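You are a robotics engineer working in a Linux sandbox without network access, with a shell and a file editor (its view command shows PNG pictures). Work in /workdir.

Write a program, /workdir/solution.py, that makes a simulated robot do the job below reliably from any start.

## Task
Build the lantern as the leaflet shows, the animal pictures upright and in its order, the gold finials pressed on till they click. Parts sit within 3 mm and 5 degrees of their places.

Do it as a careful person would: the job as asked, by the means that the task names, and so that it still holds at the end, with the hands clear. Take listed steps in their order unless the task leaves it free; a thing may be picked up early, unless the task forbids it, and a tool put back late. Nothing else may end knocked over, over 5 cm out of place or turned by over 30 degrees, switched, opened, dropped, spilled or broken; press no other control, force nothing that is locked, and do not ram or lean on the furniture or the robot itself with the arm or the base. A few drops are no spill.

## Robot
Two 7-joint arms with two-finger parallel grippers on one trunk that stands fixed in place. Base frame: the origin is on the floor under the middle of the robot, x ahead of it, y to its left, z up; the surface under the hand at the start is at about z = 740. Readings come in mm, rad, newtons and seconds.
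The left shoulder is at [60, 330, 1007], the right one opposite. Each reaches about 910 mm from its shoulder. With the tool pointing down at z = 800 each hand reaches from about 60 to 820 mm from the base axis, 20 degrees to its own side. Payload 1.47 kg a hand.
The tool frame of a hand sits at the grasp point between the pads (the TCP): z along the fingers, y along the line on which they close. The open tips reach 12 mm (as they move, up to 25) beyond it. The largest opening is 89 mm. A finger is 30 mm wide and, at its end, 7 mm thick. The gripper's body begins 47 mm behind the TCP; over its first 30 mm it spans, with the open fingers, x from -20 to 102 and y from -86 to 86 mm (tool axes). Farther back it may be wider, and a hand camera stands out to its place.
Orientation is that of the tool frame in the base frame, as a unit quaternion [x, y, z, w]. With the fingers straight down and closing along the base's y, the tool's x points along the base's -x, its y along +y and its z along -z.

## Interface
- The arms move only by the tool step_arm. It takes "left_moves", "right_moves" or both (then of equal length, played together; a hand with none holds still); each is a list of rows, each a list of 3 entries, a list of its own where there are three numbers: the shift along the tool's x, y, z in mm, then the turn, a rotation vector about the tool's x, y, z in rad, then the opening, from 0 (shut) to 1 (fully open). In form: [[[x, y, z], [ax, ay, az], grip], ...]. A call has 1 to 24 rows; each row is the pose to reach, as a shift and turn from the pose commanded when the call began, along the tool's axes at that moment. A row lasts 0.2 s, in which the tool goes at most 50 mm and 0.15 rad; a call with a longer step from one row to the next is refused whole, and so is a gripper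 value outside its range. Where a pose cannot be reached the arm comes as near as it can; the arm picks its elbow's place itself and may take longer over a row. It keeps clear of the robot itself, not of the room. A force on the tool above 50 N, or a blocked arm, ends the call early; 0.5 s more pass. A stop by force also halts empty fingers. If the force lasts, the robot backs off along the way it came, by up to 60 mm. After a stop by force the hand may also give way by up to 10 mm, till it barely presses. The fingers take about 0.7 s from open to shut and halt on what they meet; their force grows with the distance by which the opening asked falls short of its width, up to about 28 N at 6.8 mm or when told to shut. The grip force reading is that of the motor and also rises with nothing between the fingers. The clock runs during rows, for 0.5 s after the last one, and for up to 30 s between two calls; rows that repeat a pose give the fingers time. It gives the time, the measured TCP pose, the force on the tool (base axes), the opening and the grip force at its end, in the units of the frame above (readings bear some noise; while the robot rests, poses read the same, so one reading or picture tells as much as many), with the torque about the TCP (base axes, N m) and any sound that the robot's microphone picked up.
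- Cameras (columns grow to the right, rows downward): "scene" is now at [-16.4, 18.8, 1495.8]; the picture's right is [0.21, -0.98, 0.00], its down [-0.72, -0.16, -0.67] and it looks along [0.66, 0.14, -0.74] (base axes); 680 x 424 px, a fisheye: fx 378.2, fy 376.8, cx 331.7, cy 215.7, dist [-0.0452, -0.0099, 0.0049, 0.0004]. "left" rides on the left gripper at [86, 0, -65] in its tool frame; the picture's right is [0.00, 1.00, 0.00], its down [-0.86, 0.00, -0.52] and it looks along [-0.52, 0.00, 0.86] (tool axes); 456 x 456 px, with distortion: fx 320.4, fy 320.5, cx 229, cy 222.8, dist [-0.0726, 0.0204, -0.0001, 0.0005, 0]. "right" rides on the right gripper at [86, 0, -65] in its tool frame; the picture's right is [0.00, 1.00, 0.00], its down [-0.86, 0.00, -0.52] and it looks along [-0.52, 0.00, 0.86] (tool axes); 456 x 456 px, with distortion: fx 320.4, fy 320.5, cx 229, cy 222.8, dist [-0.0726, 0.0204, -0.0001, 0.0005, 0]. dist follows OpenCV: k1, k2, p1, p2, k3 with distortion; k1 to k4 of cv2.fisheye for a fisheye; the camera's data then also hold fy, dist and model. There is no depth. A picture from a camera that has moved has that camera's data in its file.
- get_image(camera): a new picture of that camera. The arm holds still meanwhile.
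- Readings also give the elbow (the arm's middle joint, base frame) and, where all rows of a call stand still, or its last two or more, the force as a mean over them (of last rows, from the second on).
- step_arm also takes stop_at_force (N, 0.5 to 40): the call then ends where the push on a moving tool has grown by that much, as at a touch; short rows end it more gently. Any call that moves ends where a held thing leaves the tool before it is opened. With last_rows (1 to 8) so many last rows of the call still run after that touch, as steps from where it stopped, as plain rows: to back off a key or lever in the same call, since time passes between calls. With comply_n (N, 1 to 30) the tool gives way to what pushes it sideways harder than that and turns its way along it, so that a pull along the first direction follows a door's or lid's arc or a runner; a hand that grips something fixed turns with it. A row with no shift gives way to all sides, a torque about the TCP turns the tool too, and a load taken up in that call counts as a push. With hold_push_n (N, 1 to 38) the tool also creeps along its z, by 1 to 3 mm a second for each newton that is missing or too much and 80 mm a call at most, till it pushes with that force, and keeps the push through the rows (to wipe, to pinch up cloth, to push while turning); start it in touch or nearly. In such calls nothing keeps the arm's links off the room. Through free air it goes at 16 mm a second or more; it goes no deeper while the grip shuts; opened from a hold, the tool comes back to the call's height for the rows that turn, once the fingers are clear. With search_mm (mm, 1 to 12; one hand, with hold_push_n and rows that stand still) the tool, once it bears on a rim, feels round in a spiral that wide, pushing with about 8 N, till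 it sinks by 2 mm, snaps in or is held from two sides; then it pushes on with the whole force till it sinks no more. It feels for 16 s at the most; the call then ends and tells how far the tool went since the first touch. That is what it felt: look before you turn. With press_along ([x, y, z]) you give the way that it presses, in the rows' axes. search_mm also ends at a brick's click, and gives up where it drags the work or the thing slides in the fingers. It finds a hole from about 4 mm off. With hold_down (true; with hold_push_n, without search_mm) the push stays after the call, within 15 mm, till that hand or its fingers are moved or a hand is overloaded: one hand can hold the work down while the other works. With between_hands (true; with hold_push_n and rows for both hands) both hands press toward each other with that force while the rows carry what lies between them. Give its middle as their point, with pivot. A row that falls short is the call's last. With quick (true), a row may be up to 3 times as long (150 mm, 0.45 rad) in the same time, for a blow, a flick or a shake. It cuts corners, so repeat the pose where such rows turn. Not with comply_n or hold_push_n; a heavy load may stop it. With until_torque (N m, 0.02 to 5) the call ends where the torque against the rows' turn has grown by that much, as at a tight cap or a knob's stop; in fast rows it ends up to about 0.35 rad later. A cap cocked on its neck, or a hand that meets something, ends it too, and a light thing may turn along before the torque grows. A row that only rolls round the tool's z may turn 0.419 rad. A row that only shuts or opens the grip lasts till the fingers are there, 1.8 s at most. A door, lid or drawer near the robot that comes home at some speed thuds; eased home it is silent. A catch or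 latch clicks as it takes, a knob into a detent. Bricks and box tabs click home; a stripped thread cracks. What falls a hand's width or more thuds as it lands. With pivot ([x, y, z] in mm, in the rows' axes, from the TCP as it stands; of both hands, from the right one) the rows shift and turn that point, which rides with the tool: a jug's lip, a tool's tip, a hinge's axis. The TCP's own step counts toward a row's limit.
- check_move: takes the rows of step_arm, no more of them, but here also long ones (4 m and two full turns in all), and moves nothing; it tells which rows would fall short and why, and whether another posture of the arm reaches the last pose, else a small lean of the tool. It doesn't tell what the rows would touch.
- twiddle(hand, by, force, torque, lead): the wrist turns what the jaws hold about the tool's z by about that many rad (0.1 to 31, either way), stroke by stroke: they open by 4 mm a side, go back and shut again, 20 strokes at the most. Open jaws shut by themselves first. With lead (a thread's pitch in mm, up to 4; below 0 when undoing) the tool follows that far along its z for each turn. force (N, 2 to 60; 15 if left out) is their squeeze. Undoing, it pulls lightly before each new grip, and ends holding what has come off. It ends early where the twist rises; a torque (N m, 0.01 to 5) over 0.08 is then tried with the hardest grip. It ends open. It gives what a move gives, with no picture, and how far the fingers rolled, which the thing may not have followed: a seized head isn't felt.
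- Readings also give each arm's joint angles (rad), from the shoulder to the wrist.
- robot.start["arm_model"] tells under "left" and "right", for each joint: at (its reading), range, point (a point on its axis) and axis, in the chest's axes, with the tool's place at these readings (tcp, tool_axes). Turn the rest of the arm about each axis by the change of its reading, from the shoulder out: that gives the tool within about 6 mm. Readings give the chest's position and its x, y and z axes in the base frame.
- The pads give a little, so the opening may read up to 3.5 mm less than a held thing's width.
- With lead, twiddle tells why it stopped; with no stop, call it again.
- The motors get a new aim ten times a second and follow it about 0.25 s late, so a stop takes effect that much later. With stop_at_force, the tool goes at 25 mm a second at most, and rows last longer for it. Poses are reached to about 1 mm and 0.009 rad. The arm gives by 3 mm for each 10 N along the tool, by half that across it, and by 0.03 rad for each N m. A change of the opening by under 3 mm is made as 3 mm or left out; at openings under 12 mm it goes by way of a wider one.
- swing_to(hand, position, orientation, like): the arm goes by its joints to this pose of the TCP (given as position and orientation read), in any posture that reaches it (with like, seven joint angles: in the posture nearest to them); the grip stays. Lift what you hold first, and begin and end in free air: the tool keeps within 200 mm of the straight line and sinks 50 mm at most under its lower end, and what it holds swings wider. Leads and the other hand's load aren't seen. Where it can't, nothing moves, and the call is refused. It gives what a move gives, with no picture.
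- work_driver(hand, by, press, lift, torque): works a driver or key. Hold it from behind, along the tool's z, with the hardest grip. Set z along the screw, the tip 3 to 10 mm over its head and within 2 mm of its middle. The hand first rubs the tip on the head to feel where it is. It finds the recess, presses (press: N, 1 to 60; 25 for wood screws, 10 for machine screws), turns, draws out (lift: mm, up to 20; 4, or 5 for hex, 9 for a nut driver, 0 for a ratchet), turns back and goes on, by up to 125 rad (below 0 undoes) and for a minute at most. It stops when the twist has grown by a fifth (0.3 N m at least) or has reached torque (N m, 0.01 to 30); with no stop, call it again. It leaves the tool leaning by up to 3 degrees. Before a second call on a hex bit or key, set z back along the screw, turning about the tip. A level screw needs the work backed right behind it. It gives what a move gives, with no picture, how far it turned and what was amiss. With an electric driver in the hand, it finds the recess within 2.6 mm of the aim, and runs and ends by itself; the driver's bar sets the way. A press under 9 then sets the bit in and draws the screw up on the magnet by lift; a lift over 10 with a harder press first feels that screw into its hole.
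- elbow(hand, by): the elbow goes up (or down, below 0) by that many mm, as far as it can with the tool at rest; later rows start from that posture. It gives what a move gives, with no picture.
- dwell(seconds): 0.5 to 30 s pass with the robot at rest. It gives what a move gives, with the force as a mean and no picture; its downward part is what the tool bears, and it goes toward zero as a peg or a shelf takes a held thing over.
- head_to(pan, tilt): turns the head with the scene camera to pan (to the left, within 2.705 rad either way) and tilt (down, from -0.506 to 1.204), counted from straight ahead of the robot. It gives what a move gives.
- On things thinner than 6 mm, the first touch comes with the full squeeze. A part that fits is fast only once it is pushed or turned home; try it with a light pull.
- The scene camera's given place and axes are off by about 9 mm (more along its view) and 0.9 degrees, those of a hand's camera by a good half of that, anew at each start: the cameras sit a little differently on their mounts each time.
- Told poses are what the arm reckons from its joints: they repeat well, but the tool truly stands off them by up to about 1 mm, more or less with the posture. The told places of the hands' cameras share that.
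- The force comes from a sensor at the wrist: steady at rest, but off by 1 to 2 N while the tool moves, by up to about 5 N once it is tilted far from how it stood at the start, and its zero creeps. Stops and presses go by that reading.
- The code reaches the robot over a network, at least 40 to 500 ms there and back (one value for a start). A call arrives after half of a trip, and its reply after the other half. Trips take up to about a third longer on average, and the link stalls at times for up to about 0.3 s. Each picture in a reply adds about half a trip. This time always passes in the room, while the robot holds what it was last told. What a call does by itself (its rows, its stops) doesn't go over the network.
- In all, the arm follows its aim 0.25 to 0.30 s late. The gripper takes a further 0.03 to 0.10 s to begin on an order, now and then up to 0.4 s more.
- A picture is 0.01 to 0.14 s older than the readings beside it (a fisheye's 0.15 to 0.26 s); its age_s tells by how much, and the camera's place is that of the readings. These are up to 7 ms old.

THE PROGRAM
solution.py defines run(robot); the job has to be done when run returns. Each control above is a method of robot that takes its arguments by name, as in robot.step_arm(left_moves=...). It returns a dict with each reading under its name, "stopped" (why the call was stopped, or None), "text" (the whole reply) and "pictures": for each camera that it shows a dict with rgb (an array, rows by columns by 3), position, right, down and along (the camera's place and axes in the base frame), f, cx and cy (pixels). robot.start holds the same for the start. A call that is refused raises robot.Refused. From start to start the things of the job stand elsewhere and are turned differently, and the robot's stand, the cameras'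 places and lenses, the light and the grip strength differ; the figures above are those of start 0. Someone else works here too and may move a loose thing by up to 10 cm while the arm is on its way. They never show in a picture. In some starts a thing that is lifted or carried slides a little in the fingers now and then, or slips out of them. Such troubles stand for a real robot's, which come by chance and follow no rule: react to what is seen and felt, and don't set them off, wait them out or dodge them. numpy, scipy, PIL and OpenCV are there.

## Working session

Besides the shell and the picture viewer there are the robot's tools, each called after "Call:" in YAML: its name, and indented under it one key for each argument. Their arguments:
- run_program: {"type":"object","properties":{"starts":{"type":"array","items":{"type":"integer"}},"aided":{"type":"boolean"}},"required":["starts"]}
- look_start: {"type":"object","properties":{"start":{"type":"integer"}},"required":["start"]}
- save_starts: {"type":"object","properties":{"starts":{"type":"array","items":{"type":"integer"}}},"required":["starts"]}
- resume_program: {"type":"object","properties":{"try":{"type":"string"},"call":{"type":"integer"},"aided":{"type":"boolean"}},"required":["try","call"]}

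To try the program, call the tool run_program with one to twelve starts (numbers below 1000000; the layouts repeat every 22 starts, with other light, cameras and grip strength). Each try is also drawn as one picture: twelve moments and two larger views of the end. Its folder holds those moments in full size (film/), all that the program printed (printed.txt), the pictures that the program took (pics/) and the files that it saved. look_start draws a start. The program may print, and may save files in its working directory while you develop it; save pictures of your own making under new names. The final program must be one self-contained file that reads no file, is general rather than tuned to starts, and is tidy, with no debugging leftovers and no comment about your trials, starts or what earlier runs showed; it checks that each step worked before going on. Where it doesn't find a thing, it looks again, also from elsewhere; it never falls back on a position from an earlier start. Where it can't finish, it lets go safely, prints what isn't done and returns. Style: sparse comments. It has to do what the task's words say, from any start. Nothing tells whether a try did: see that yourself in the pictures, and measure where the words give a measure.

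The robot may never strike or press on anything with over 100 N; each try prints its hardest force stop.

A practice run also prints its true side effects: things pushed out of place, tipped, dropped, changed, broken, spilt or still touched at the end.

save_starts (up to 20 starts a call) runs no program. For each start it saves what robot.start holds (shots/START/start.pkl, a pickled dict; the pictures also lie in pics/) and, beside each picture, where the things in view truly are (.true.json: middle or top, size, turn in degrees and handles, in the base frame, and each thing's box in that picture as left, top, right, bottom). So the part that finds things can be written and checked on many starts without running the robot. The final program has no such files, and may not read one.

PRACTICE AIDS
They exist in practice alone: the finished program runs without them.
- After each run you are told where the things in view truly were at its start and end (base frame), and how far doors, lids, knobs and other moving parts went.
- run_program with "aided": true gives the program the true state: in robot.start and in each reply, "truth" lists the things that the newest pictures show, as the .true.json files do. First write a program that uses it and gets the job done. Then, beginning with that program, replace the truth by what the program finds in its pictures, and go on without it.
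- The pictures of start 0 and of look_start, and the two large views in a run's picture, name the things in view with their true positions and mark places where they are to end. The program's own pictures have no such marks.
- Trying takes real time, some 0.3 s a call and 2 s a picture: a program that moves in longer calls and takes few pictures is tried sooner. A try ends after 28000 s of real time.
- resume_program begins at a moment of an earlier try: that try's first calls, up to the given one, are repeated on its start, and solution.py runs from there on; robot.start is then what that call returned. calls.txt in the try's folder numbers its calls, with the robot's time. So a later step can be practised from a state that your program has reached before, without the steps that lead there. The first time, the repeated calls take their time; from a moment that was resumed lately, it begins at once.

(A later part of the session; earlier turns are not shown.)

```bash
cd /workdir && cat stage/e_world.py
```

```text
# ---------------------------------------------------------------- what stands where

class Thing:
    def __init__(self, shape, T):
        self.shape, self.T = shape, T

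    @property
    def middle(self):
        return apply(self.T, self.shape.middle)


class World:
    def __init__(self):
        self.things = []
        self.low, self.high = vec(150, -700), vec(1150, 900)

    def add(self, shape, T):
        self.things.append(Thing(shape, T))
        return self.things[-1]

    def others(self, *without):
        return [(t.shape, t.T) for t in self.things if t not in without]

    def groups(self, *without):
        return [(shape.blocks, T) for shape, T in self.others(*without)]

    def on_table(self, points, margin=0.0):
        return ((points[:, :2] > self.low + margin) & (points[:, :2] < self.high - margin)).all(1)

    def find_table(self, view):
        grid = np.stack(np.meshgrid(np.arange(100, 1300, 4.0), np.arange(-900, 1100, 4.0), [TABLE]), -1)[:, :, 0]
        uv = np.float32(view.project(grid).reshape(grid.shape[:2] + (2,)))
        tones = cv2.blur(cv2.remap(view.tones, uv, None, cv2.INTER_LINEAR, borderValue=(1, 1, 1)), (3, 3))
        wood = (np.abs(tones[..., 0] + tones[..., 1]) < 0.19) & (tones[..., 2] > -0.7)
        _, labels = cv2.connectedComponents(cv2.morphologyEx(np.uint8(wood), cv2.MORPH_OPEN, np.ones((7, 7))))
        top = labels == 1 + np.argmax(np.bincount(labels.ravel(), minlength=2)[1:])
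        x, y = (np.ma.array(grid[..., k], mask=~top) for k in (0, 1))
        self.low = vec(np.percentile(x.min(1).compressed(), 35), np.percentile(y.min(0).compressed(), 30))
        self.high = vec(np.percentile(x.max(1).compressed(), 90), np.percentile(y.max(0).compressed(), 70))

    def fit(self, views, shape, starts, frame, sigma, reach, without=(), close=False):
        """The best fit, and its pose, from starts that may be off by sigma along and about the axes of a frame."""
        views = [v for v in views if v.inside(v.project(apply(starts[0], shape.middle)), -60)[0]] or views
        sights = [Sight(v, shape, self.others(*without), close) for v in views]
        found = []
        for start in starts:
            def moved(x):
                return frame @ nudge(x) @ inv(frame) @ start

            fit = Fit(sights, lambda x: [inv(v.T) @ moved(x) for v in views], sigma, reach)
            found.append((fit, moved(fit.x)))
        return max(found, key=lambda f: f[0].score)

    def slide(self, views, shape, T, reach, without=()):
        """Fit a thing's place and turn on its level."""
        return self.fit(views, shape, [T], pose(apply(T, shape.middle)), (10, 10, 0, 0, 0, 0.2), reach, without)

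    def find(self, views, shape, rests, count=1, near=None, leads=None):
        """(score, pose) for up to `count` things of that shape which aren't known yet, the clearest first."""
        groups = self.groups()
        taken = Boxes(groups)

        def allowed(points):
            return self.on_table(points) & (near is None or np.hypot(*(points - near[0]).T[:2]) < near[1])

        def distinct(found):
            kept = []
            for score, T in sorted(found, key=lambda f: -f[0]):
                if all(norm(apply(T, shape.middle) - apply(other, shape.middle)) > 20 for _, other in kept):
                    kept.append((score, T))
            return kept

        searches = [Search(view, shape, rests, groups) for view in views]
        hints = []
        for search in searches[:leads]:
            for _, T in distinct(search.candidates(allowed))[:count + 5]:
                contrast, share = np.array([s.correlate(T, 3)[:2] for s in searches]).T
                hints.append((contrast @ share / (share.sum() + 0.1), T))
        rated = []
        for contrast, T in distinct(hints)[:count + 4]:
            fit, T = self.slide(views, shape, T, 6 * max(s.shrink for s in searches))
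            if contrast > 0.1 and taken.gaps(apply(T, [shape.middle])).min() > 6:
                rated.append((contrast * fit.score, T))
        return [found for found in distinct(rated)[:count] if found[0] > 0.05]

    def survey(self, views):
        """Add what stands around the base, the large things first so that they explain their pictures."""
        def place(shape, rests, count=1, leads=None):
            return [self.add(shape, T) for _, T in self.find(views, shape, rests, count, leads=leads)]

        place(LEAFLET, [level((0, 0, TABLE), rad(a)) @ turn(rad(31) * EY) for a in range(-15, 16, 5)], leads=1)
        for shape in (CARTON, PAD):
            place(shape, standing(0, np.pi, 12), leads=1)
        for _, T in self.find(views, POST_ROW, standing(9, np.pi, 24), leads=4):
            self.add(RACK, shift(z=TABLE - T[2, 3]) @ T)
            for k in (-1.5, -0.5, 0.5, 1.5):
                self.add(POST, T @ shift(k * POST_SPACING))
        panes = [pane for name in ('dog', 'bear', 'cat', 'rabbit') for pane in place(PANES[name], KINDS[name].rests)]
        for a, b in combinations(panes, 2):
            if abs(norm(a.middle - b.middle) - PANE_SPACING) < 15:
                self.add(STAND, level(np.r_[(a.middle + b.middle)[:2] / 2, TABLE], heading(a.middle - b.middle)))
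        for frame in place(FRAME, KINDS['frame'].rests):
            self.add(REST, shift(z=TABLE - frame.T[2, 3]) @ frame.T)
        for name, count in (('roof', 1), ('candle', 1), ('rail', 4), ('finial', 4)):
            place(KINDS[name].shape, KINDS[name].rests, count)
```

```bash
cd /workdir && cat stage/f_plan.py
```

```text
# ---------------------------------------------------------------- planning

HOVER = 75.0
LOOK = 25.0


class Hold:
    """An arm with one grip on a part that is, or counts as being, at the pose T."""

    def __init__(self, cost, arm, grip, T):
        self.cost, self.arm, self.grip, self.T = cost, arm, grip, T

    @property
    def tool(self):
        return self.T @ self.grip


class Room:
    """What the arms have to keep clear of just now, and the ways that this leaves them."""

    def __init__(self, world, arms, groups):
        wall = block((-500, 1500), (world.low[1] - 235, world.low[1] - 35), (0, 2500))
        self.world, self.arms, self.groups = world, arms, groups
        self.boxes = Boxes(groups + [([wall], np.eye(4))])

    def gaps(self, arm, q, points, radii, enough):
        """Distances of the points on the hand, and of the arm, from the things; and of all from the table."""
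        T, joints, _ = arm.chain.forward(q)
        points = apply(T, points)
        limbs = np.array([joints[3], (joints[3] + joints[4]) / 2, joints[4], joints[6]])
        thick = vec(122, 90, 70, 55)
        return (np.r_[self.boxes.gaps(points, radii, enough), self.boxes.gaps(limbs, thick, enough)],
                min((points[:, 2] - radii).min(), (limbs[:, 2] - thick).min()) - TABLE)

    def stance(self, arm, T, gap, rise):
        """The cost of coming down to the tool pose T from `rise` above it."""
        points, radii = hand_points(gap, 6)
        if (apply(T, points)[:, 2] - radii).min() < TABLE + 0.7:
            return np.inf
        q, cost = arm.chain.posture(raised(T, rise)), 0.0
        for height in (rise, rise / 2, 15, 0):
            q = None if q is None else arm.chain.solve(raised(T, height), q)
            if q is None or abs(q[6]) > arm.chain.high[6] - 0.1:
                return np.inf
            gaps = self.gaps(arm, q, points, radii, 12)[0]
            if gaps.min() < 0.3:
                return np.inf
            cost = max(cost, (above(10 - gaps) ** 2).sum() / 25 + 6 * above(0.85 - q[3]))
        return cost

    def hold(self, kind, arm, grip, T, rise=None):
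        """The best way to take a part at T or, coming from `rise` above, to put it there."""
        gap, best = kind.release if rise else kind.opening, Hold(np.inf, arm, grip, T)
        for (cost, askew), S in product(kind.askew[:1] if rise else kind.askew, kind.turns):
            if cost < best.cost:
                there = T @ askew @ S
                lift = TABLE + 1.2 - apply(there @ grip, hand_points(gap, 6)[0])[:, 2].min()
                there = raised(there, lift) if cost and 0 < lift < 6 else there
                cost += self.stance(arm, there @ grip, gap, rise or HOVER)
                best = Hold(cost, arm, grip, there) if cost < best.cost else best
        return best

    def holds(self, kind, T, rise=None):
        """All the workable holds at T, the cheapest first."""
        found = []
        for (cost, grip), arm in product(kind.grips, self.arms):
            found.append(self.hold(kind, arm, grip, T, rise))
            found[-1].cost += cost / 2
        return sorted((h for h in found if h.cost < np.inf), key=lambda h: h.cost)

    def match(self, kind, holds, T, rise=None, bound=np.inf):
        """The cheapest of the holds that also works at T: the cost of both, that hold and the one at T."""
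        best = bound, None, None
        for hold in holds:
            if hold.cost < best[0]:
                other = self.hold(kind, hold.arm, hold.grip, T, rise)
                if hold.cost + other.cost < best[0]:
                    best = hold.cost + other.cost, hold, other
        return best

    def spots(self, kind):
        """Poses in which a part can be set down on the table for a while, those between the arms first."""
        grid = np.array([(x, y, TABLE + 10) for x in np.arange(90, 400, 50) + self.world.low[0]
                         for y in np.arange(self.world.low[1] + 200, self.world.high[1] - 200, 50)])
        grid = grid[self.boxes.distances(grid).min(0) > norm(kind.shape.points.max(0)[:2]) + 45]
        grid = grid[np.argsort(np.hypot(grid[:, 0] - 400, grid[:, 1]))[:12]]
        return [[shift(x, y) @ rest for rest in kind.rests] for x, y, _ in grid]

    def relay(self, kind, takes, puts):
        """The cost and the four holds for going by way of the table."""
        best = np.inf, None
        for n, poses in enumerate(self.spots(kind)):
            if best[0] < takes[0].cost + puts[0].cost + 2 + 2 * n:
                break
            for T in poses:
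                second, put, again = self.match(kind, puts[:4], T, None, best[0] - takes[0].cost)
                if put:
                    first, take, down = self.match(kind, takes[:4], T, HOVER, best[0] - second)
                    best = (first + second, [take, down, again, put]) if take else best
        return best

    def handover(self, kind, takes, puts):
        """The cost and the four holds for passing a pane from hand to hand."""
        best = np.inf, None
        for take, put, x in product(takes, puts, (400, 460)):
            if take.arm is put.arm or take.cost + put.cost >= best[0] or take.grip[0, 3] < 25:
                continue
            T = level((x, 0, TABLE + 180), np.pi / 2 * np.sign(take.arm.chain.shoulder[1]))
            give = Hold(self.stance(take.arm, T @ take.grip, kind.opening, 20), take.arm, take.grip, T)
            beside = Room(self.world, self.arms, self.groups + [(hand_blocks(kind.release), give.tool)])
            again = beside.hold(kind, put.arm, put.grip, T)
            cost = take.cost + give.cost + again.cost + put.cost
            best = (cost, [take, give, again, put]) if cost < best[0] else best
        return best

    def vantage(self, arm, point, distance, lean=0.0, side=0.0, spin=0.0):
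        """A tool pose from which the camera looks at the point; `side` and `spin` count from straight outward."""
        out = point - arm.chain.shoulder
        side += heading(out)
        for back, more in sorted(product((0, 12, 25, 40), range(-120, 121, 30)), key=lambda c: c[0] + abs(c[1]) / 2):
            R = rot(lean * cross(EZ, vec(np.cos(side), np.sin(side), 0)) + rad(back) * unit(cross(out, EZ)))
            camera = pose(point, R) @ from_above((0, 0, 0), heading(out) + spin + rad(more)) @ turn(np.pi / 2 * EZ)
            T = camera @ shift(z=-distance) @ inv(MOUNT)
            q = arm.chain.posture(T)
            if q is not None and q[3] > 0.75 and self.gaps(arm, q, *hand_points(89, 20), 40)[0].min() > 20:
                return T
        return None

    def lifted(self, arm, T, height):
        """T raised, and drawn in as far as the arm's reach needs."""
        inward = unit((arm.chain.shoulder - pos(T)) * (1, 1, 0))
        poses = (shift(*(pull * inward)) @ raised(T, height) for pull in (0, 0.3 * height, 0.6 * height))
        return next((T for T in poses if arm.chain.posture(T) is not None), None)

    def route(self, arm, goal, load):
        """A way to the goal: the pose to rise to, the postures to swing through and the pose to sink from."""
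        points, radii = hand_points(round(arm.opening), 20)
        points, radii = np.vstack([points, load]), np.r_[radii, np.zeros(len(load))]

        def clearance(*postures):
            steps = [np.linspace(a, b, 2 + int(np.abs(a - b).max() / 0.05)) for a, b in zip(postures, postures[1:])]
            return min(min(gaps.min(), table) for gaps, table in
                       (self.gaps(arm, q, points, radii, 30) for q in np.vstack(steps)))

        last = arm.chain.posture(goal)
        if last is None:
            raise Trouble('out of reach for the %s arm' % arm.name)
        ends = min(clearance(arm.q, arm.q), clearance(last, last), 10) - 1
        hub = arm.chain.posture(from_above(arm.chain.shoulder + (370, -0.3 * arm.chain.shoulder[1], 130), 0))
        best = -np.inf, None
        for by_hub, (up, down) in product((False, True), sorted(product((0, 60, 130, 200), repeat=2), key=sum)):
            A, B = self.lifted(arm, arm.aim, up) if up else arm.aim, self.lifted(arm, goal, down)
            first = None if A is None else arm.chain.solve(A, arm.q) if up else arm.q
            if first is None or B is None:
                continue
            postures = [first, arm.chain.posture(B)]
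            if by_hub:
                postures.insert(1, np.r_[hub[:6], (first[6] + postures[1][6]) / 2])
            if min(clearance(arm.q, first), clearance(postures[-1], last)) >= ends:
                room = clearance(*postures)
                if room > best[0] + 1:
                    best = room, (A, postures, B)
                if room > 20:
                    break
        if best[0] < min(ends, 6):
            raise Trouble('no free way for the %s arm' % arm.name)
        return best[1]


def plan(world, arms, kind, parts, places):
    """Which of the parts goes to which of the places, and the holds on its way: two for each carry."""
    rooms = {part: Room(world, arms, world.groups(part)) for part in parts}
    takes = {part: rooms[part].holds(kind, part.T) for part in parts}
    parts = sorted((p for p in parts if takes[p]), key=lambda p: takes[p][0].cost)
    best = np.inf, None
    for part, (k, T) in product(parts, enumerate(places)):
        cost, take, put = rooms[part].match(kind, takes[part], T, max(kind.entry + LOOK, HOVER), best[0])
        best = (cost, (part, k, [take, put])) if take else best
    if best[0] > 7 and kind.shape not in (POST, FRAME):
        for part, (k, T) in product(parts, enumerate(places)):
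            puts = rooms[part].holds(kind, T, max(kind.entry + LOOK, HOVER))
            by_way = rooms[part].handover if kind.shape in PANES.values() else rooms[part].relay
            cost, holds = by_way(kind, takes[part], puts) if puts else (np.inf, None)
            if holds:
                best = min(best, (cost + 4, (part, k, holds)), key=lambda option: option[0])
                break
    if best[1] is None:
        raise Trouble('no grip reaches it')
    return best[1]
```

```bash
cd /workdir && cat stage/g_job.py
```

```text
# ---------------------------------------------------------------- looking and getting about

PARKS = {'left': from_above((260, 540, 1100), rad(45)), 'right': from_above((400, -330, 1100), 0)}
OVERVIEW = {'left': ((-200, 450), (60, 420), (100, 90), (-200, 70)), 'right': ((-190, -350), (70, -330))}
WRIST = block(55, 55, (-330, -190))


class Worker:
    def __init__(self, robot):
        self.bot, self.world = Bot(robot), World()
        self.cameras = {name: Camera() for name in ('scene', 'left', 'right')}
        self.unexplored = [([block(2000, 2000, (0, 170))], shift(z=TABLE))]
        self.base, self.built = None, {}

    def look(self, arm=None):
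        """A view from an arm's camera or, without one, from the head."""
        name = arm.name if arm else 'scene'
        self.bot.call('dwell', seconds=0.5)
        picture = self.bot.call('get_image', camera=name)['pictures'][name]
        axes = np.column_stack([picture[key] for key in ('right', 'down', 'along')])
        told = arm.at @ MOUNT if arm else pose(picture['position'], rot(rotvec(axes)))
        hands = [(finger_blocks(a.gap + 2.8 * bool(a.part)) + BODY * (a is not arm), a.at) for a in self.bot.arms]
        return View(picture, told, self.cameras[name], hands)

    def room(self, arm, *without):
        other = self.bot.other(arm)
        return Room(self.world, self.bot.arms, self.world.groups(arm.part, *without) + self.unexplored +
                    [(hand_blocks(other.gap) + [WRIST], other.at)])

    def go(self, arm, goal):
        distance, bend = apart(arm.aim, goal)
        if distance > 10 or bend > 0.06:
            load = apply(arm.part.T, skin(arm.part.shape.blocks, 12)) if arm.part else np.zeros((0, 3))
            A, postures, B = self.room(arm).route(arm, goal, apply(inv(arm.at), np.vstack([load, load - 12 * EZ])))
            if A is not arm.aim:
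                arm.move(A, within=5)
            steps = [q for a, b in zip(postures, postures[1:])
                     for q in np.linspace(a, b, 2 + int(np.abs(a - b)[:6].max() / 0.9))[1:]]
            for q in steps[:-1]:
                arm.swing(arm.chain.forward(q)[0], q)
            arm.swing(B, steps[-1])
        if apart(arm.aim, goal)[0] > 2:
            arm.move(goal)

    def park(self, arm):
        self.go(arm, PARKS[arm.name])

    def travel(self, arm, goal):
        other = self.bot.other(arm)
        if not other.part:
            self.park(other)
        self.go(arm, goal)

    def views_of(self, arm, *aims):
        """Views from those of the vantages that the arm can get to."""
        views = []
        for aim in aims:
            T = self.room(arm).vantage(arm, *aim)
            try:
                if T is not None:
                    self.travel(arm, T)
                    views.append(self.look(arm))
            except Lost:
                raise
            except Trouble as trouble:
                print('skipped a view:', trouble)
        return views

    def overview(self, arm):
        middle = (self.world.low + self.world.high) / 2
        return self.views_of(arm, *[(np.r_[middle + spot, TABLE], 450) for spot in OVERVIEW[arm.name]])

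    def scene(self):
        for arm in self.bot.arms:
            self.park(arm)
        return self.look()

    def calibrate(self, arm, views):
        """Find how the camera sits on the hand, from the open fingertips and from the base seen from all round."""
        middle, ring = pos(self.base.T) + DECK * EZ, rad(vec(0, 72, 144, -144, -72))
        views = views + self.views_of(arm, *[(middle + 45 * vec(np.sin(a), np.cos(a), 0), 320, rad(20), a, spin)
                                             for a, spin in zip(ring, rad(vec(0, 70, 130, -130, -70)))])
        camera, sigma = self.cameras[arm.name], (5, 5, 8, 0.008, 0.008, 0.008)
        tips = [Sight(view, OPEN_TIPS) for view in views[-4:]]
        for sight in tips:
            sight.screens = Boxes([(KNUCKLES, sight.view.told @ inv(MOUNT))])
        first = Fit(tips, lambda x: [inv(MOUNT @ nudge(x))] * len(tips), sigma, 30).x
        camera.fix = nudge(first)
        views = [v for v in views if v.inside(v.project(middle), 20)[0]]
        B = self.world.slide(views, BASE, self.base.T, 22, [self.base])[1]

        def poses(x):
            fix, base = nudge(x[:6]), B @ level(x[6:9], x[9])
            return ([inv(MOUNT @ fix)] * len(tips) +
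                    [inv(shift(*off) @ view.told @ fix) @ base for view, off in zip(views, x[10:].reshape(-1, 3))])

        fit = Fit(tips + [Sight(view, BASE) for view in views], poses,
                  sigma + (3, 3, 0.6, 0.01) + (0.35,) * 3 * len(views), 7, first)
        if len(views) < 3 or fit.score < 0.5:
            raise Trouble('the %s camera does not show the base clearly' % arm.name)
        camera.fix, self.base.T = nudge(fit.x[:6]), B @ level((fit.x[6], fit.x[7], 0), fit.x[9])

    def find_base(self, views):
        for view in views:
            for score, T in self.world.find([view], BASE, standing(0, np.pi / 2, 6)):
                if score > 0.2:
                    return level(pos(T), wrap(yaw_of(T), np.pi / 2))
        raise Trouble('the base is not to be seen')

    def survey(self):
        self.bot.call('head_to', pan=0.15, tilt=0.85)
        self.world.find_table(self.look())
        views = [self.scene()]
        self.world.find_table(views[0])
        self.world.things, self.base = [], None
        for arm in self.bot.arms:
            arm.jaws(FULL_GAP)
            own = self.overview(arm)
            views += own
            self.base = self.base or self.world.add(BASE, self.find_base(views))
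            self.calibrate(arm, own)
        head = views[0]
        head.camera.fix = nudge(Fit([Sight(head, BASE)], lambda x: [inv(head.told @ nudge(x)) @ self.base.T],
                                    (5, 5, 8, 0.012, 0.012, 0.012), 15).x)
        self.world.survey(views)
        self.built, self.unexplored = {self.base: np.eye(4)}, []

    def loose(self, kind):
        return [t for t in self.world.things if t.shape is kind.shape and t not in self.built]

    def seek(self, kind, near=None):
        """Look for a part that isn't known: first around a point, then all over the table."""
        def found(views, **where):
            return [self.world.add(kind.shape, T) for _, T in self.world.find(views, kind.shape, kind.rests, **where)]

        if near is not None:
            point = np.r_[near[:2], TABLE]
            arm = min(self.bot.arms, key=lambda a: norm(point - a.chain.shoulder))
            arm.jaws(FULL_GAP)
            views = self.views_of(arm, (point, 380), (point, 380, rad(20), np.pi / 2))
            if views and found(views, near=(point, 200)):
                return
        views = [self.scene()]
        for arm in self.bot.arms:
            arm.jaws(FULL_GAP)
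            views += self.overview(arm)
        if not found(views):
            raise Trouble('it is not to be seen')

    def locate(self, kind, part, view):
        """Measure a loose part, or one in the other hand, from close by."""
        T, middle = part.T, shift(*kind.shape.middle)
        starts, frame, sigma = [T], pose(part.middle), (6, 6, 0.2, 0, 0, 0.15)
        if any(arm.part is part for arm in self.bot.arms):
            frame, sigma = T @ middle, (1.5, 1.5, 2, 0.01, 0.01, 0.01)
        elif kind.shape in PANES.values():
            frame, sigma = T, (6, 4, 0.2, 0.06, 0, 0.1)
        elif kind.shape is FINIAL:
            starts.append(T @ middle @ turn(np.pi * EX) @ inv(middle))
        fit, T = self.world.fit([view], kind.shape, starts, frame, sigma, 22, [part], True)
        if fit.score < 0.45 or fit.count < 20:
            raise Lost(part)
        return T

    def measure_held(self, arm, view):
        """Measure how the part lies in the fingers, in which it may have slid down."""
        part, side = arm.part, arm.at[:3, 1]
        ahead, doubt = unit(cross(side, EZ)), 3 if part.shape is FINIAL else 0.8
        along, down = np.mgrid[-4 * doubt:4 * doubt:0.25, -4:22:0.25].reshape(2, -1, 1)
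        shifts = along * ahead - down * EZ
        shown = Sight(view, part.shape, self.world.others(part), True).evidence(inv(view.T) @ part.T,
                                                                                shifts @ view.T[:3, :3])
        unlikely = 0.02 * (along / doubt) ** 2 + 0.03 * np.minimum(down, 2) ** 2
        T = shift(*shifts[np.argmax(shown / max(shown.max(), 4) - unlikely.ravel())]) @ part.T
        frame = pose(apply(arm.at, 12 * EZ), np.column_stack([ahead, side, cross(ahead, side)]))
        fit, T = self.world.fit([view], part.shape, [T], frame, (0.2, 0.4, 0.3, 0.015, 0.003, 0.008), 3, [part], True)
        if fit.score > 0.3:
            part.T, arm.grip = T, inv(T) @ arm.at

    def measure_lantern(self, view):
        """The pose of the base as this view and its arm have it."""
        marks = [t for t in self.built if t.shape in (BASE, POST, FRAME)]
        sights = [Sight(view, t.shape, self.world.others(t)) for t in marks]
        B = self.base.T
        fit = Fit(sights, lambda x: [inv(view.T) @ B @ level(x[:3], x[3]) @ self.built[t] for t in marks],
                  (3, 3, 0.5, 0.015), 10)
        if fit.score < 0.4:
            raise Trouble('the lantern is not where it was')
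        B = B @ level(fit.x[:3], fit.x[3])
        for thing, place in self.built.items():
            thing.T = raised(B, TABLE - B[2, 3]) @ place
        return B


# ---------------------------------------------------------------- building

OFFSETS = ((0, 0), (1.3, 0), (-1.3, 0), (0, 1.3), (0, -1.3), (2.6, 0), (-2.6, 0),
           (1.8, 1.8), (-1.8, -1.8), (1.8, -1.8), (-1.8, 1.8), (0, 2.6), (0, -2.6))


class Builder(Worker):
    def take(self, kind, part, hold, planned):
        """Take the part, which the hold expects to be at the pose `planned`."""
        arm, giver, relative = hold.arm, self.bot.other(hold.arm), inv(planned) @ hold.T
        self.travel(arm, raised(part.T @ relative @ hold.grip, HOVER))
        arm.jaws(kind.opening)
        T = self.locate(kind, part, self.look(arm))
        distance, bend = apart(part.T @ relative @ hold.grip, T @ relative @ hold.grip)
        tool = T @ relative @ hold.grip
        if giver.part is not part:
            part.T = T
            if distance > 15 or bend > 0.25 or self.room(arm, part).stance(arm, tool, kind.opening, HOVER) == np.inf:
                raise Trouble('it lies otherwise than it seemed')
        arm.move(raised(tool, HOVER - 10), within=1)
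        if arm.feel(tool, 5, 5):
            arm.withdraw(50 * EZ)
            raise Trouble('the fingers met something on their way down')
        arm.jaws(0)
        if abs(arm.gap - kind.width) > 1.5 + kind.width / 15:
            arm.jaws(kind.opening)
            arm.withdraw(HOVER * EZ)
            raise Trouble('the fingers missed it')
        if giver.part is part:
            giver.let_go(kind.opening)
            giver.withdraw(-HOVER * giver.at[:3, 2])
        gripped = T @ relative
        gripped = shift(*(apply(T, kind.shape.middle) - apply(gripped, kind.shape.middle))) @ gripped
        off = inv(tool) @ arm.at
        arm.part, arm.width = part, arm.gap
        arm.grip = inv(gripped) @ tool @ pose(pos(off) * (1, 0, 1), rot(rotvec(off[:3, :3]) * EY))
        arm.withdraw(HOVER * EZ)

    def lower(self, arm, goal, height, force):
        """Bring the held part down on its goal from a height till it bears; gives how far above the goal it is."""
        arm.move(raised(goal, height) @ arm.grip, step=8)
        for _ in range(2):
            miss = (pos(goal) - pos(arm.part.T)) * (1, 1, 0)
            if norm(miss) > 0.5:
                arm.send([shift(*miss) @ arm.aim] * 2)
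        arm.feel(raised(arm.aim, -height - 7), force, 2.5)
        return arm.part.T[2, 3] - goal[2, 3]

    def set_down(self, kind, arm, T):
        part = arm.part
        self.travel(arm, raised(T, 2 * LOOK) @ arm.grip)
        self.measure_held(arm, self.look(arm))
        self.lower(arm, T, 8, 4)
        arm.let_go(kind.release)
        part.T = T
        arm.withdraw(HOVER * EZ)

    def seat(self, kind, arm, place):
        part, slack = arm.part, min(kind.entry / 2, 12)
        self.travel(arm, raised(self.base.T @ place, kind.entry + LOOK) @ arm.grip)
        view = self.look(arm)
        self.measure_held(arm, view)
        goal, height = self.measure_lantern(view) @ place, kind.entry + 4
        for n, offset in enumerate(OFFSETS):
            height = self.lower(arm, goal @ shift(*offset), height, 5 if n < 3 else 8)
            if height > slack:
                self.measure_held(arm, self.look(arm))
                height = part.T[2, 3] - goal[2, 3]
            if height < slack:
                if height > 2:
                    arm.feel(raised(arm.at, -height - 10), 10, 2.5)
                break
            height += 4
            arm.move(raised(arm.at, 4))
        else:
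            arm.withdraw((kind.entry + LOOK - height) * EZ)
            raise Trouble('it does not go in')
        arm.let_go(kind.release)
        self.built[part], part.T = place, self.base.T @ place
        arm.withdraw(HOVER * EZ)

    def inspect(self, part, view):
        """How well a seated part is seen, and by how much it is off its place."""
        goal = self.measure_lantern(view) @ self.built[part]
        fit, T = self.world.fit([view], part.shape, [raised(goal, d) for d in (0, 6, 14)],
                                goal @ shift(*part.shape.middle), (1, 1, 2, 0.015, 0.015, 0.02), 7, [part], True)
        return fit.score, *apart(T @ shift(*part.shape.middle), goal @ shift(*part.shape.middle))

    def press(self, finial, first):
        """Press a finial on with the shut fingertips, harder and harder till it clicks."""
        top, clicks = apply(finial.T, 25 * EZ), self.bot.clicks
        options = []
        for arm, spin in product(self.bot.arms, rad(vec(0, 30, -30, 180))):
            T = from_above(top, heading(top - arm.chain.shoulder) + spin) @ shift(z=-reach_of_tips(0))
            cost = self.room(arm, finial).stance(arm, T, 0, LOOK) + abs(np.sin(spin)) + 2 * (arm is not first)
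            options.append((cost, arm, T))
        _, arm, T = min(options, key=lambda option: option[0])
        arm.jaws(0)
        self.travel(arm, raised(T, LOOK))
        for force in (16, 27, 38, 40):
            arm.feel(raised(T, -20), 4, 2.5)
            arm.feel(raised(arm.at, -40), force, 1.7)
            arm.withdraw(LOOK * EZ)
            if self.bot.clicks > clicks:
                return
        raise Trouble('it does not click')

    def install(self, kind, places):
        """Bring one part to one of the places; gives the number of that place."""
        if not self.loose(kind):
            self.seek(kind)
        B = self.base.T
        part, k, holds = plan(self.world, self.bot.arms, kind, self.loose(kind), [B @ place for place in places])
        self.take(kind, part, holds[0], part.T)
        if len(holds) > 2:
            _, down, again, _ = holds
            if kind.shape in PANES.values():
                self.travel(down.arm, down.T @ down.arm.grip)
                self.measure_held(down.arm, self.look(down.arm))
            else:
                self.set_down(kind, down.arm, down.T)
            self.take(kind, part, again, down.T)
        arm, clicks = holds[-1].arm, self.bot.clicks
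        self.seat(kind, arm, inv(B) @ holds[-1].T)
        if kind.shape is FINIAL and self.bot.clicks == clicks:
            self.press(part, arm)
        self.inspect(part, self.look(arm))
        return k

    def build(self):
        self.survey()
        for name, kind in KINDS.items():
            places, tries = list(kind.places), 0
            while places:
                try:
                    places.pop(self.install(kind, places))
                    tries = 0
                except Trouble as trouble:
                    print('%s: %s' % (name, trouble))
                    tries += 1
                    if tries > 5 or any(arm.part for arm in self.bot.arms):
                        raise
                    if isinstance(trouble, Lost):
                        self.world.things.remove(trouble.part)
                        self.seek(kind, trouble.part.middle)
        for arm in self.bot.arms:
            self.park(arm)


def run(robot):
    try:
        Builder(robot).build()
    except Trouble as trouble:
        print('not finished:', trouble)
```

```bash
cd /workdir && cat stage/x_dev.py stage/rp.py
```

```text
# ---- development logging
import pickle, time, traceback
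np.set_printoptions(precision=1, suppress=True, linewidth=200)
NAMES = {id(k.shape): n for n, k in KINDS.items()}
NAMES.update({id(globals()[n]): n for n in ('BASE', 'LEAFLET', 'CARTON', 'PAD', 'RACK', 'STAND', 'REST', 'POST_ROW')})
DEV = dict(n=0, truth=[], looks=[], t0=time.time(), depth=0, out=None, pics=0)
def P(*a):
    if DEV['out'] is None: DEV['out'] = open('log.txt', 'w')
    _print(*a, file=DEV['out'], flush=True)
import builtins
_print = builtins.print
def print(*a):
    P('!!', *a); _print(*a)
def wrapm(cls, name):
    def deco(f):
        orig = getattr(cls, name)
        setattr(cls, name, lambda *a, **k: f(orig, *a, **k))
    return deco
def err(shape, T):
    key = NAMES[id(shape)]; m = apply(T, shape.middle)
    c = [t for t in DEV['truth'] if key in t['name'] and 'stand' not in t['name'] and 'rack' not in t['name'] and 'rest' not in t['name']]
    if not c: return ''
    t = min(c, key=lambda t: norm(np.array(t['centre']) - m))
    return 'ERR %s' % (m - t['centre'])
class Spy:
    def __init__(s, robot): s.r = robot; s.start = robot.start; s.Refused = robot.Refused
    def __getattr__(s, name):
        def call(**kw):
            DEV['n'] += 1
            r = getattr(s.r, name)(**kw)
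            if name == 'get_image':
                t = r.get('truth'); DEV['truth'] = (t['things'] if isinstance(t, dict) else t) or []; DEV['pic'] = r['pictures'][kw['camera']]
            elif name not in ('dwell', 'head_to') or 'heard' in r['text']:
                h = 'right' if 'right_moves' in kw or kw.get('hand') == 'right' else 'left'
                rows = kw.get(h + '_moves', [])
                extra = ' | '.join(l for l in r['text'].split('\n') if l and not l.startswith(('left', 'right', 'time_s', 'chest', 'head')))[:200]
                st = r['stopped'] or ''
                P('  ', DEV['n'], name[:5], h[0], len(rows), kw.get('stop_at_force', ''), 't%.0f' % r['time_s'], np.array(r[h + '_position']), 'F', np.array(r[h + '_force']),
                  'g', r[h + '_finger_gap'], 'STOP' if 'force on the tool changed' in st else st, '' if st and 'heard' not in extra else extra)
            return r
        return call
@wrapm(Worker, 'look')
def _(orig, s, arm=None):
    v = orig(s, arm)
    pic = dict(DEV['pic']); pic['rgb'] = cv2.imencode('.png', np.ascontiguousarray(pic['rgb']))[1]
    DEV['looks'].append(dict(n=DEV['n'], cam=arm.name if arm else 'scene', pic=pic, told=v.told, hands=v.hands, camera=dict(v.camera.__dict__), truth=DEV['truth'],
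        things=[(NAMES[id(t.shape)], t.T.copy(), s.built.get(t)) for t in s.world.things], table=(s.world.low, s.world.high),
        held=[s.world.things.index(a.part) if a.part else None for a in s.bot.arms], q=[a.q for a in s.bot.arms]))
    P(' look', len(DEV['looks']) - 1, arm.name if arm else 'scene', 'call', DEV['n'])
    return v
@wrapm(World, 'find')
def _(orig, s, views, shape, *a, **k):
    DEV['depth'] += 1; r = orig(s, views, shape, *a, **k); DEV['depth'] -= 1
    P(' find', NAMES[id(shape)], [('%.2f' % sc, *np.round(pos(T)[:2]).astype(int).tolist()) for sc, T in r])
    return r
@wrapm(World, 'fit')
def _(orig, s, views, shape, starts, *a, **k):
    f, T = orig(s, views, shape, starts, *a, **k)
    if not DEV['depth']:
        import sys
        D = inv(starts[0]) @ T
        P(' FIT', sys._getframe(2).f_code.co_name, NAMES[id(shape)], '%.2f %d' % (f.score, f.count), 'moved', apply(T, shape.middle) - apply(starts[0], shape.middle),
          'deg', np.degrees(rotvec(D[:3, :3])), 'swell %.2f' % f.swell, err(shape, T))
    return f, T
_Fit = Fit
class Fit(_Fit):
    def __init__(s, *a, **k):
        _Fit.__init__(s, *a, **k); DEV['fit'] = s
@wrapm(Worker, 'measure_lantern')
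def _(orig, s, view, *a):
    try: return orig(s, view, *a)
    finally:
        f = DEV['fit']; P(' LANTERN %.2f %d' % (f.score, f.count), f.x[:3], '%.2f deg' % np.degrees(f.x[3]), 'swell %.2f' % f.swell, '->', pos(s.base.T)[:2], '%.2f' % np.degrees(yaw_of(s.base.T)))
@wrapm(Worker, 'measure_held')
def _(orig, s, arm, view):
    m = arm.part.middle; T = arm.part.T; DEV['depth'] += 1; orig(s, arm, view); DEV['depth'] -= 1; f = DEV['fit']
    P(' HELD', NAMES[id(arm.part.shape)], '%.2f %d' % (f.score, f.count), 'moved', arm.part.middle - m, 'deg', np.degrees(f.x[3:]), err(arm.part.shape, arm.part.T), 'was', err(arm.part.shape, T))
@wrapm(Worker, 'calibrate')
def _(orig, s, arm, views):
    try: return orig(s, arm, views)
    finally:
        f = DEV['fit']; P(' CAL', arm.name, '%.2f %d' % (f.score, f.count), f.x[:3], np.degrees(f.x[3:6]).round(2).tolist(), 'spread', f.spread[:3].round(2).tolist(), np.degrees(f.spread[3:6]).round(2).tolist(),
          'base', pos(s.base.T)[:2], 'z %.2f yaw %.2f swell %.2f' % (f.x[8], np.degrees(yaw_of(s.base.T)), f.swell))
@wrapm(World, 'find_table')
def _(orig, s, v):
    orig(s, v); P(' table', s.low, s.high)
@wrapm(Builder, 'lower')
def _(orig, s, arm, goal, height, force, *a):
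    r = orig(s, arm, goal, height, force, *a); P(' LOWER', NAMES[id(arm.part.shape)], 'from %.0f short %.1f' % (height, r), 'off', pos(arm.part.T)[:2] - pos(goal)[:2]); return r
_plan = plan
def plan(world, arms, kind, parts, places):
    t = time.time(); part, k, holds = _plan(world, arms, kind, parts, places)
    P('PLAN', NAMES[id(kind.shape)], pos(part.T)[:2].round(), '->', pos(places[k])[:2].round(), ['%s%d:%.1f' % (h.arm.name[0], [g[1] is h.grip for g in kind.grips].index(True), h.cost) for h in holds],
      '%.0fs' % (time.time() - t), 'call', DEV['n'], 'real %.0f' % (time.time() - DEV['t0']))
    return part, k, holds
_run = run
def run(robot):
    DEV.update(n=0, truth=[], looks=[], t0=time.time(), depth=0, out=None)
    try: _run(Spy(robot))
    except Exception: P(traceback.format_exc()); _print('EXCEPTION')
    finally:
        P('END real %.0f calls %d' % (time.time() - DEV['t0'], DEV['n'])); pickle.dump(DEV['looks'], open('looks.pkl', 'wb'))
import pickle,glob,sys,os,json
import numpy as np
sys.path.insert(0,'/workdir')
from montage import mont
D=os.path.dirname(os.path.abspath(__file__))
for f in ('a_geo.py','b_vision.py','c_models.py','d_arms.py','e_world.py','f_plan.py','g_job.py'):
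    exec(compile(open(D+'/'+f).read(),f,'exec'))
np.set_printoptions(precision=1,suppress=True,linewidth=170)
NAMES={id(k.shape):n for n,k in KINDS.items()}; NAMES.update({id(globals()[n]):n for n in('BASE','LEAFLET','CARTON','PAD','RACK','STAND','REST')})
SHAPES={n:(KINDS[n].shape if n in KINDS else globals()[n]) for n in NAMES.values()}
_st=pickle.load(open('/workdir/shots/0/start.pkl','rb'))
class FakeRobot: start=_st
@lru_cache(8)
def looks(run): return pickle.load(open(glob.glob('/workdir/runs/%s*/looks.pkl'%run)[0],'rb'))
def state(run,i):
    """(worker, view, arm) as at look i"""
    e=looks(run)[i]; w=Builder(FakeRobot()); cam=Camera(); cam.__dict__.update(e['camera'])
    pic=dict(e['pic']); pic['rgb']=cv2.imdecode(pic['rgb'],1)
    w.world.low,w.world.high=e['table']; w.unexplored=[]
    for n,T,place in e['things']:
        t=w.world.add(SHAPES[n],T.copy())
        if n=='BASE': w.base=t
        if place is not None: w.built[t]=place
    for a,h,(blocks,at),q in zip(w.bot.arms,e['held'],e['hands'],e['q']):
        a.at=a.aim=at; a.q=q; a.gap=a.opening=2*blocks[0][0][1]-2.8*(h is not None and int(run[:3])>22)
        if h is not None: a.part=w.world.things[h]; a.grip=inv(a.part.T)@at
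    hands=[(finger_blocks(a.gap+2.8*bool(a.part))+BODY*(a.name!=e['cam']),a.at) for a in w.bot.arms]
    v=View(pic,e['told'],cam,hands); v.truth=e['truth']
    return w,v,{a.name:a for a in w.bot.arms}.get(e['cam'])
def truth(v,shape,T):
    key=NAMES[id(shape)]; m=apply(T,shape.middle)
    c=[t for t in v.truth if key in t['name']]
    return min(c,key=lambda t:norm(np.array(t['centre'])-m)) if c else None
def bgr(view,gamma=0.7): return (255*(np.clip(view.rgb[...,::-1],0,255)/255)**gamma).astype(np.uint8).copy()
def upright(view,im): return im if view.fisheye else im[::-1,::-1].copy()
def draw(sights,Ts,zoom=3,pad=20,crop=True,reach=3,chan=False):
    view=sights[0].view; im=bgr(view)
    if chan: im=cv2.cvtColor(np.uint8(np.clip(view.channel(sights[0].shape.colour)*170,0,255)),cv2.COLOR_GRAY2BGR)
    im=cv2.resize(im,None,fx=zoom,fy=zoom,interpolation=cv2.INTER_CUBIC); alluv=[np.zeros((0,2))]
    for s,T in zip(sights,Ts):
        M=inv(view.T)@T; s.measure(M,reach)
        if not len(s.points): continue
        uv=view.pixels(apply(M,s.points)); r=s.errors(M); alluv.append(uv)
        for p,d,w in zip(uv,r,s.weight):
            c=(0,255,0) if abs(d)<0.6 and w>0.1 else (0,255,255) if abs(d)<1.2 and w>0.1 else (255,0,255) if w>0.1 else (255,128,0)
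            cv2.circle(im,tuple(np.rint((p+0.5)*zoom-0.5).astype(int)),0 if zoom<2 else 1,c,-1)
    uv=np.vstack(alluv)
    if crop and len(uv):
        a=np.maximum((uv.min(0)-pad)*zoom,0).astype(int); b=((uv.max(0)+pad)*zoom).astype(int)
        im=im[a[1]:b[1],a[0]:b[0]]
    return upright(view,im)
def wire(v,groups,im=None,zoom=1,col=(0,255,0)):
    im=cv2.resize(bgr(v),None,fx=zoom,fy=zoom,interpolation=cv2.INTER_CUBIC) if im is None else im
    for blocks,T in groups:
        for b in blocks:
            C=apply(inv(v.T)@T,corners(b))
            for i in range(8):
                for k in (1,2,4):
                    if not i&k:
                        P=C[i]+(C[i|k]-C[i])*np.linspace(0,1,12)[:,None]; P=P[(P[:,2]>5)&(np.hypot(P[:,0],P[:,1])<(1.2 if not v.fisheye else 3)*P[:,2])]
                        if len(P)>1: cv2.polylines(im,[np.rint((v.pixels(P)+0.5)*zoom-0.5).astype(np.int32)],False,col,1)
    return im
def row(ims,out='/workdir/pics/t.png'):
    h=max(i.shape[0] for i in ims); cv2.imwrite(out,np.hstack([cv2.copyMakeBorder(i,0,h-i.shape[0],0,4,0) for i in ims]))
def grid(run,idx,cols=6,size=300,out='/workdir/pics/t.png'):
    ims=[]
    for i in idx:
        w,v,a=state(run,i); im=upright(v,bgr(v)); ims.append(cv2.resize(im,(size,size*im.shape[0]//im.shape[1]),interpolation=cv2.INTER_AREA))
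    mont(ims,out,cols,labels=list(idx))
```

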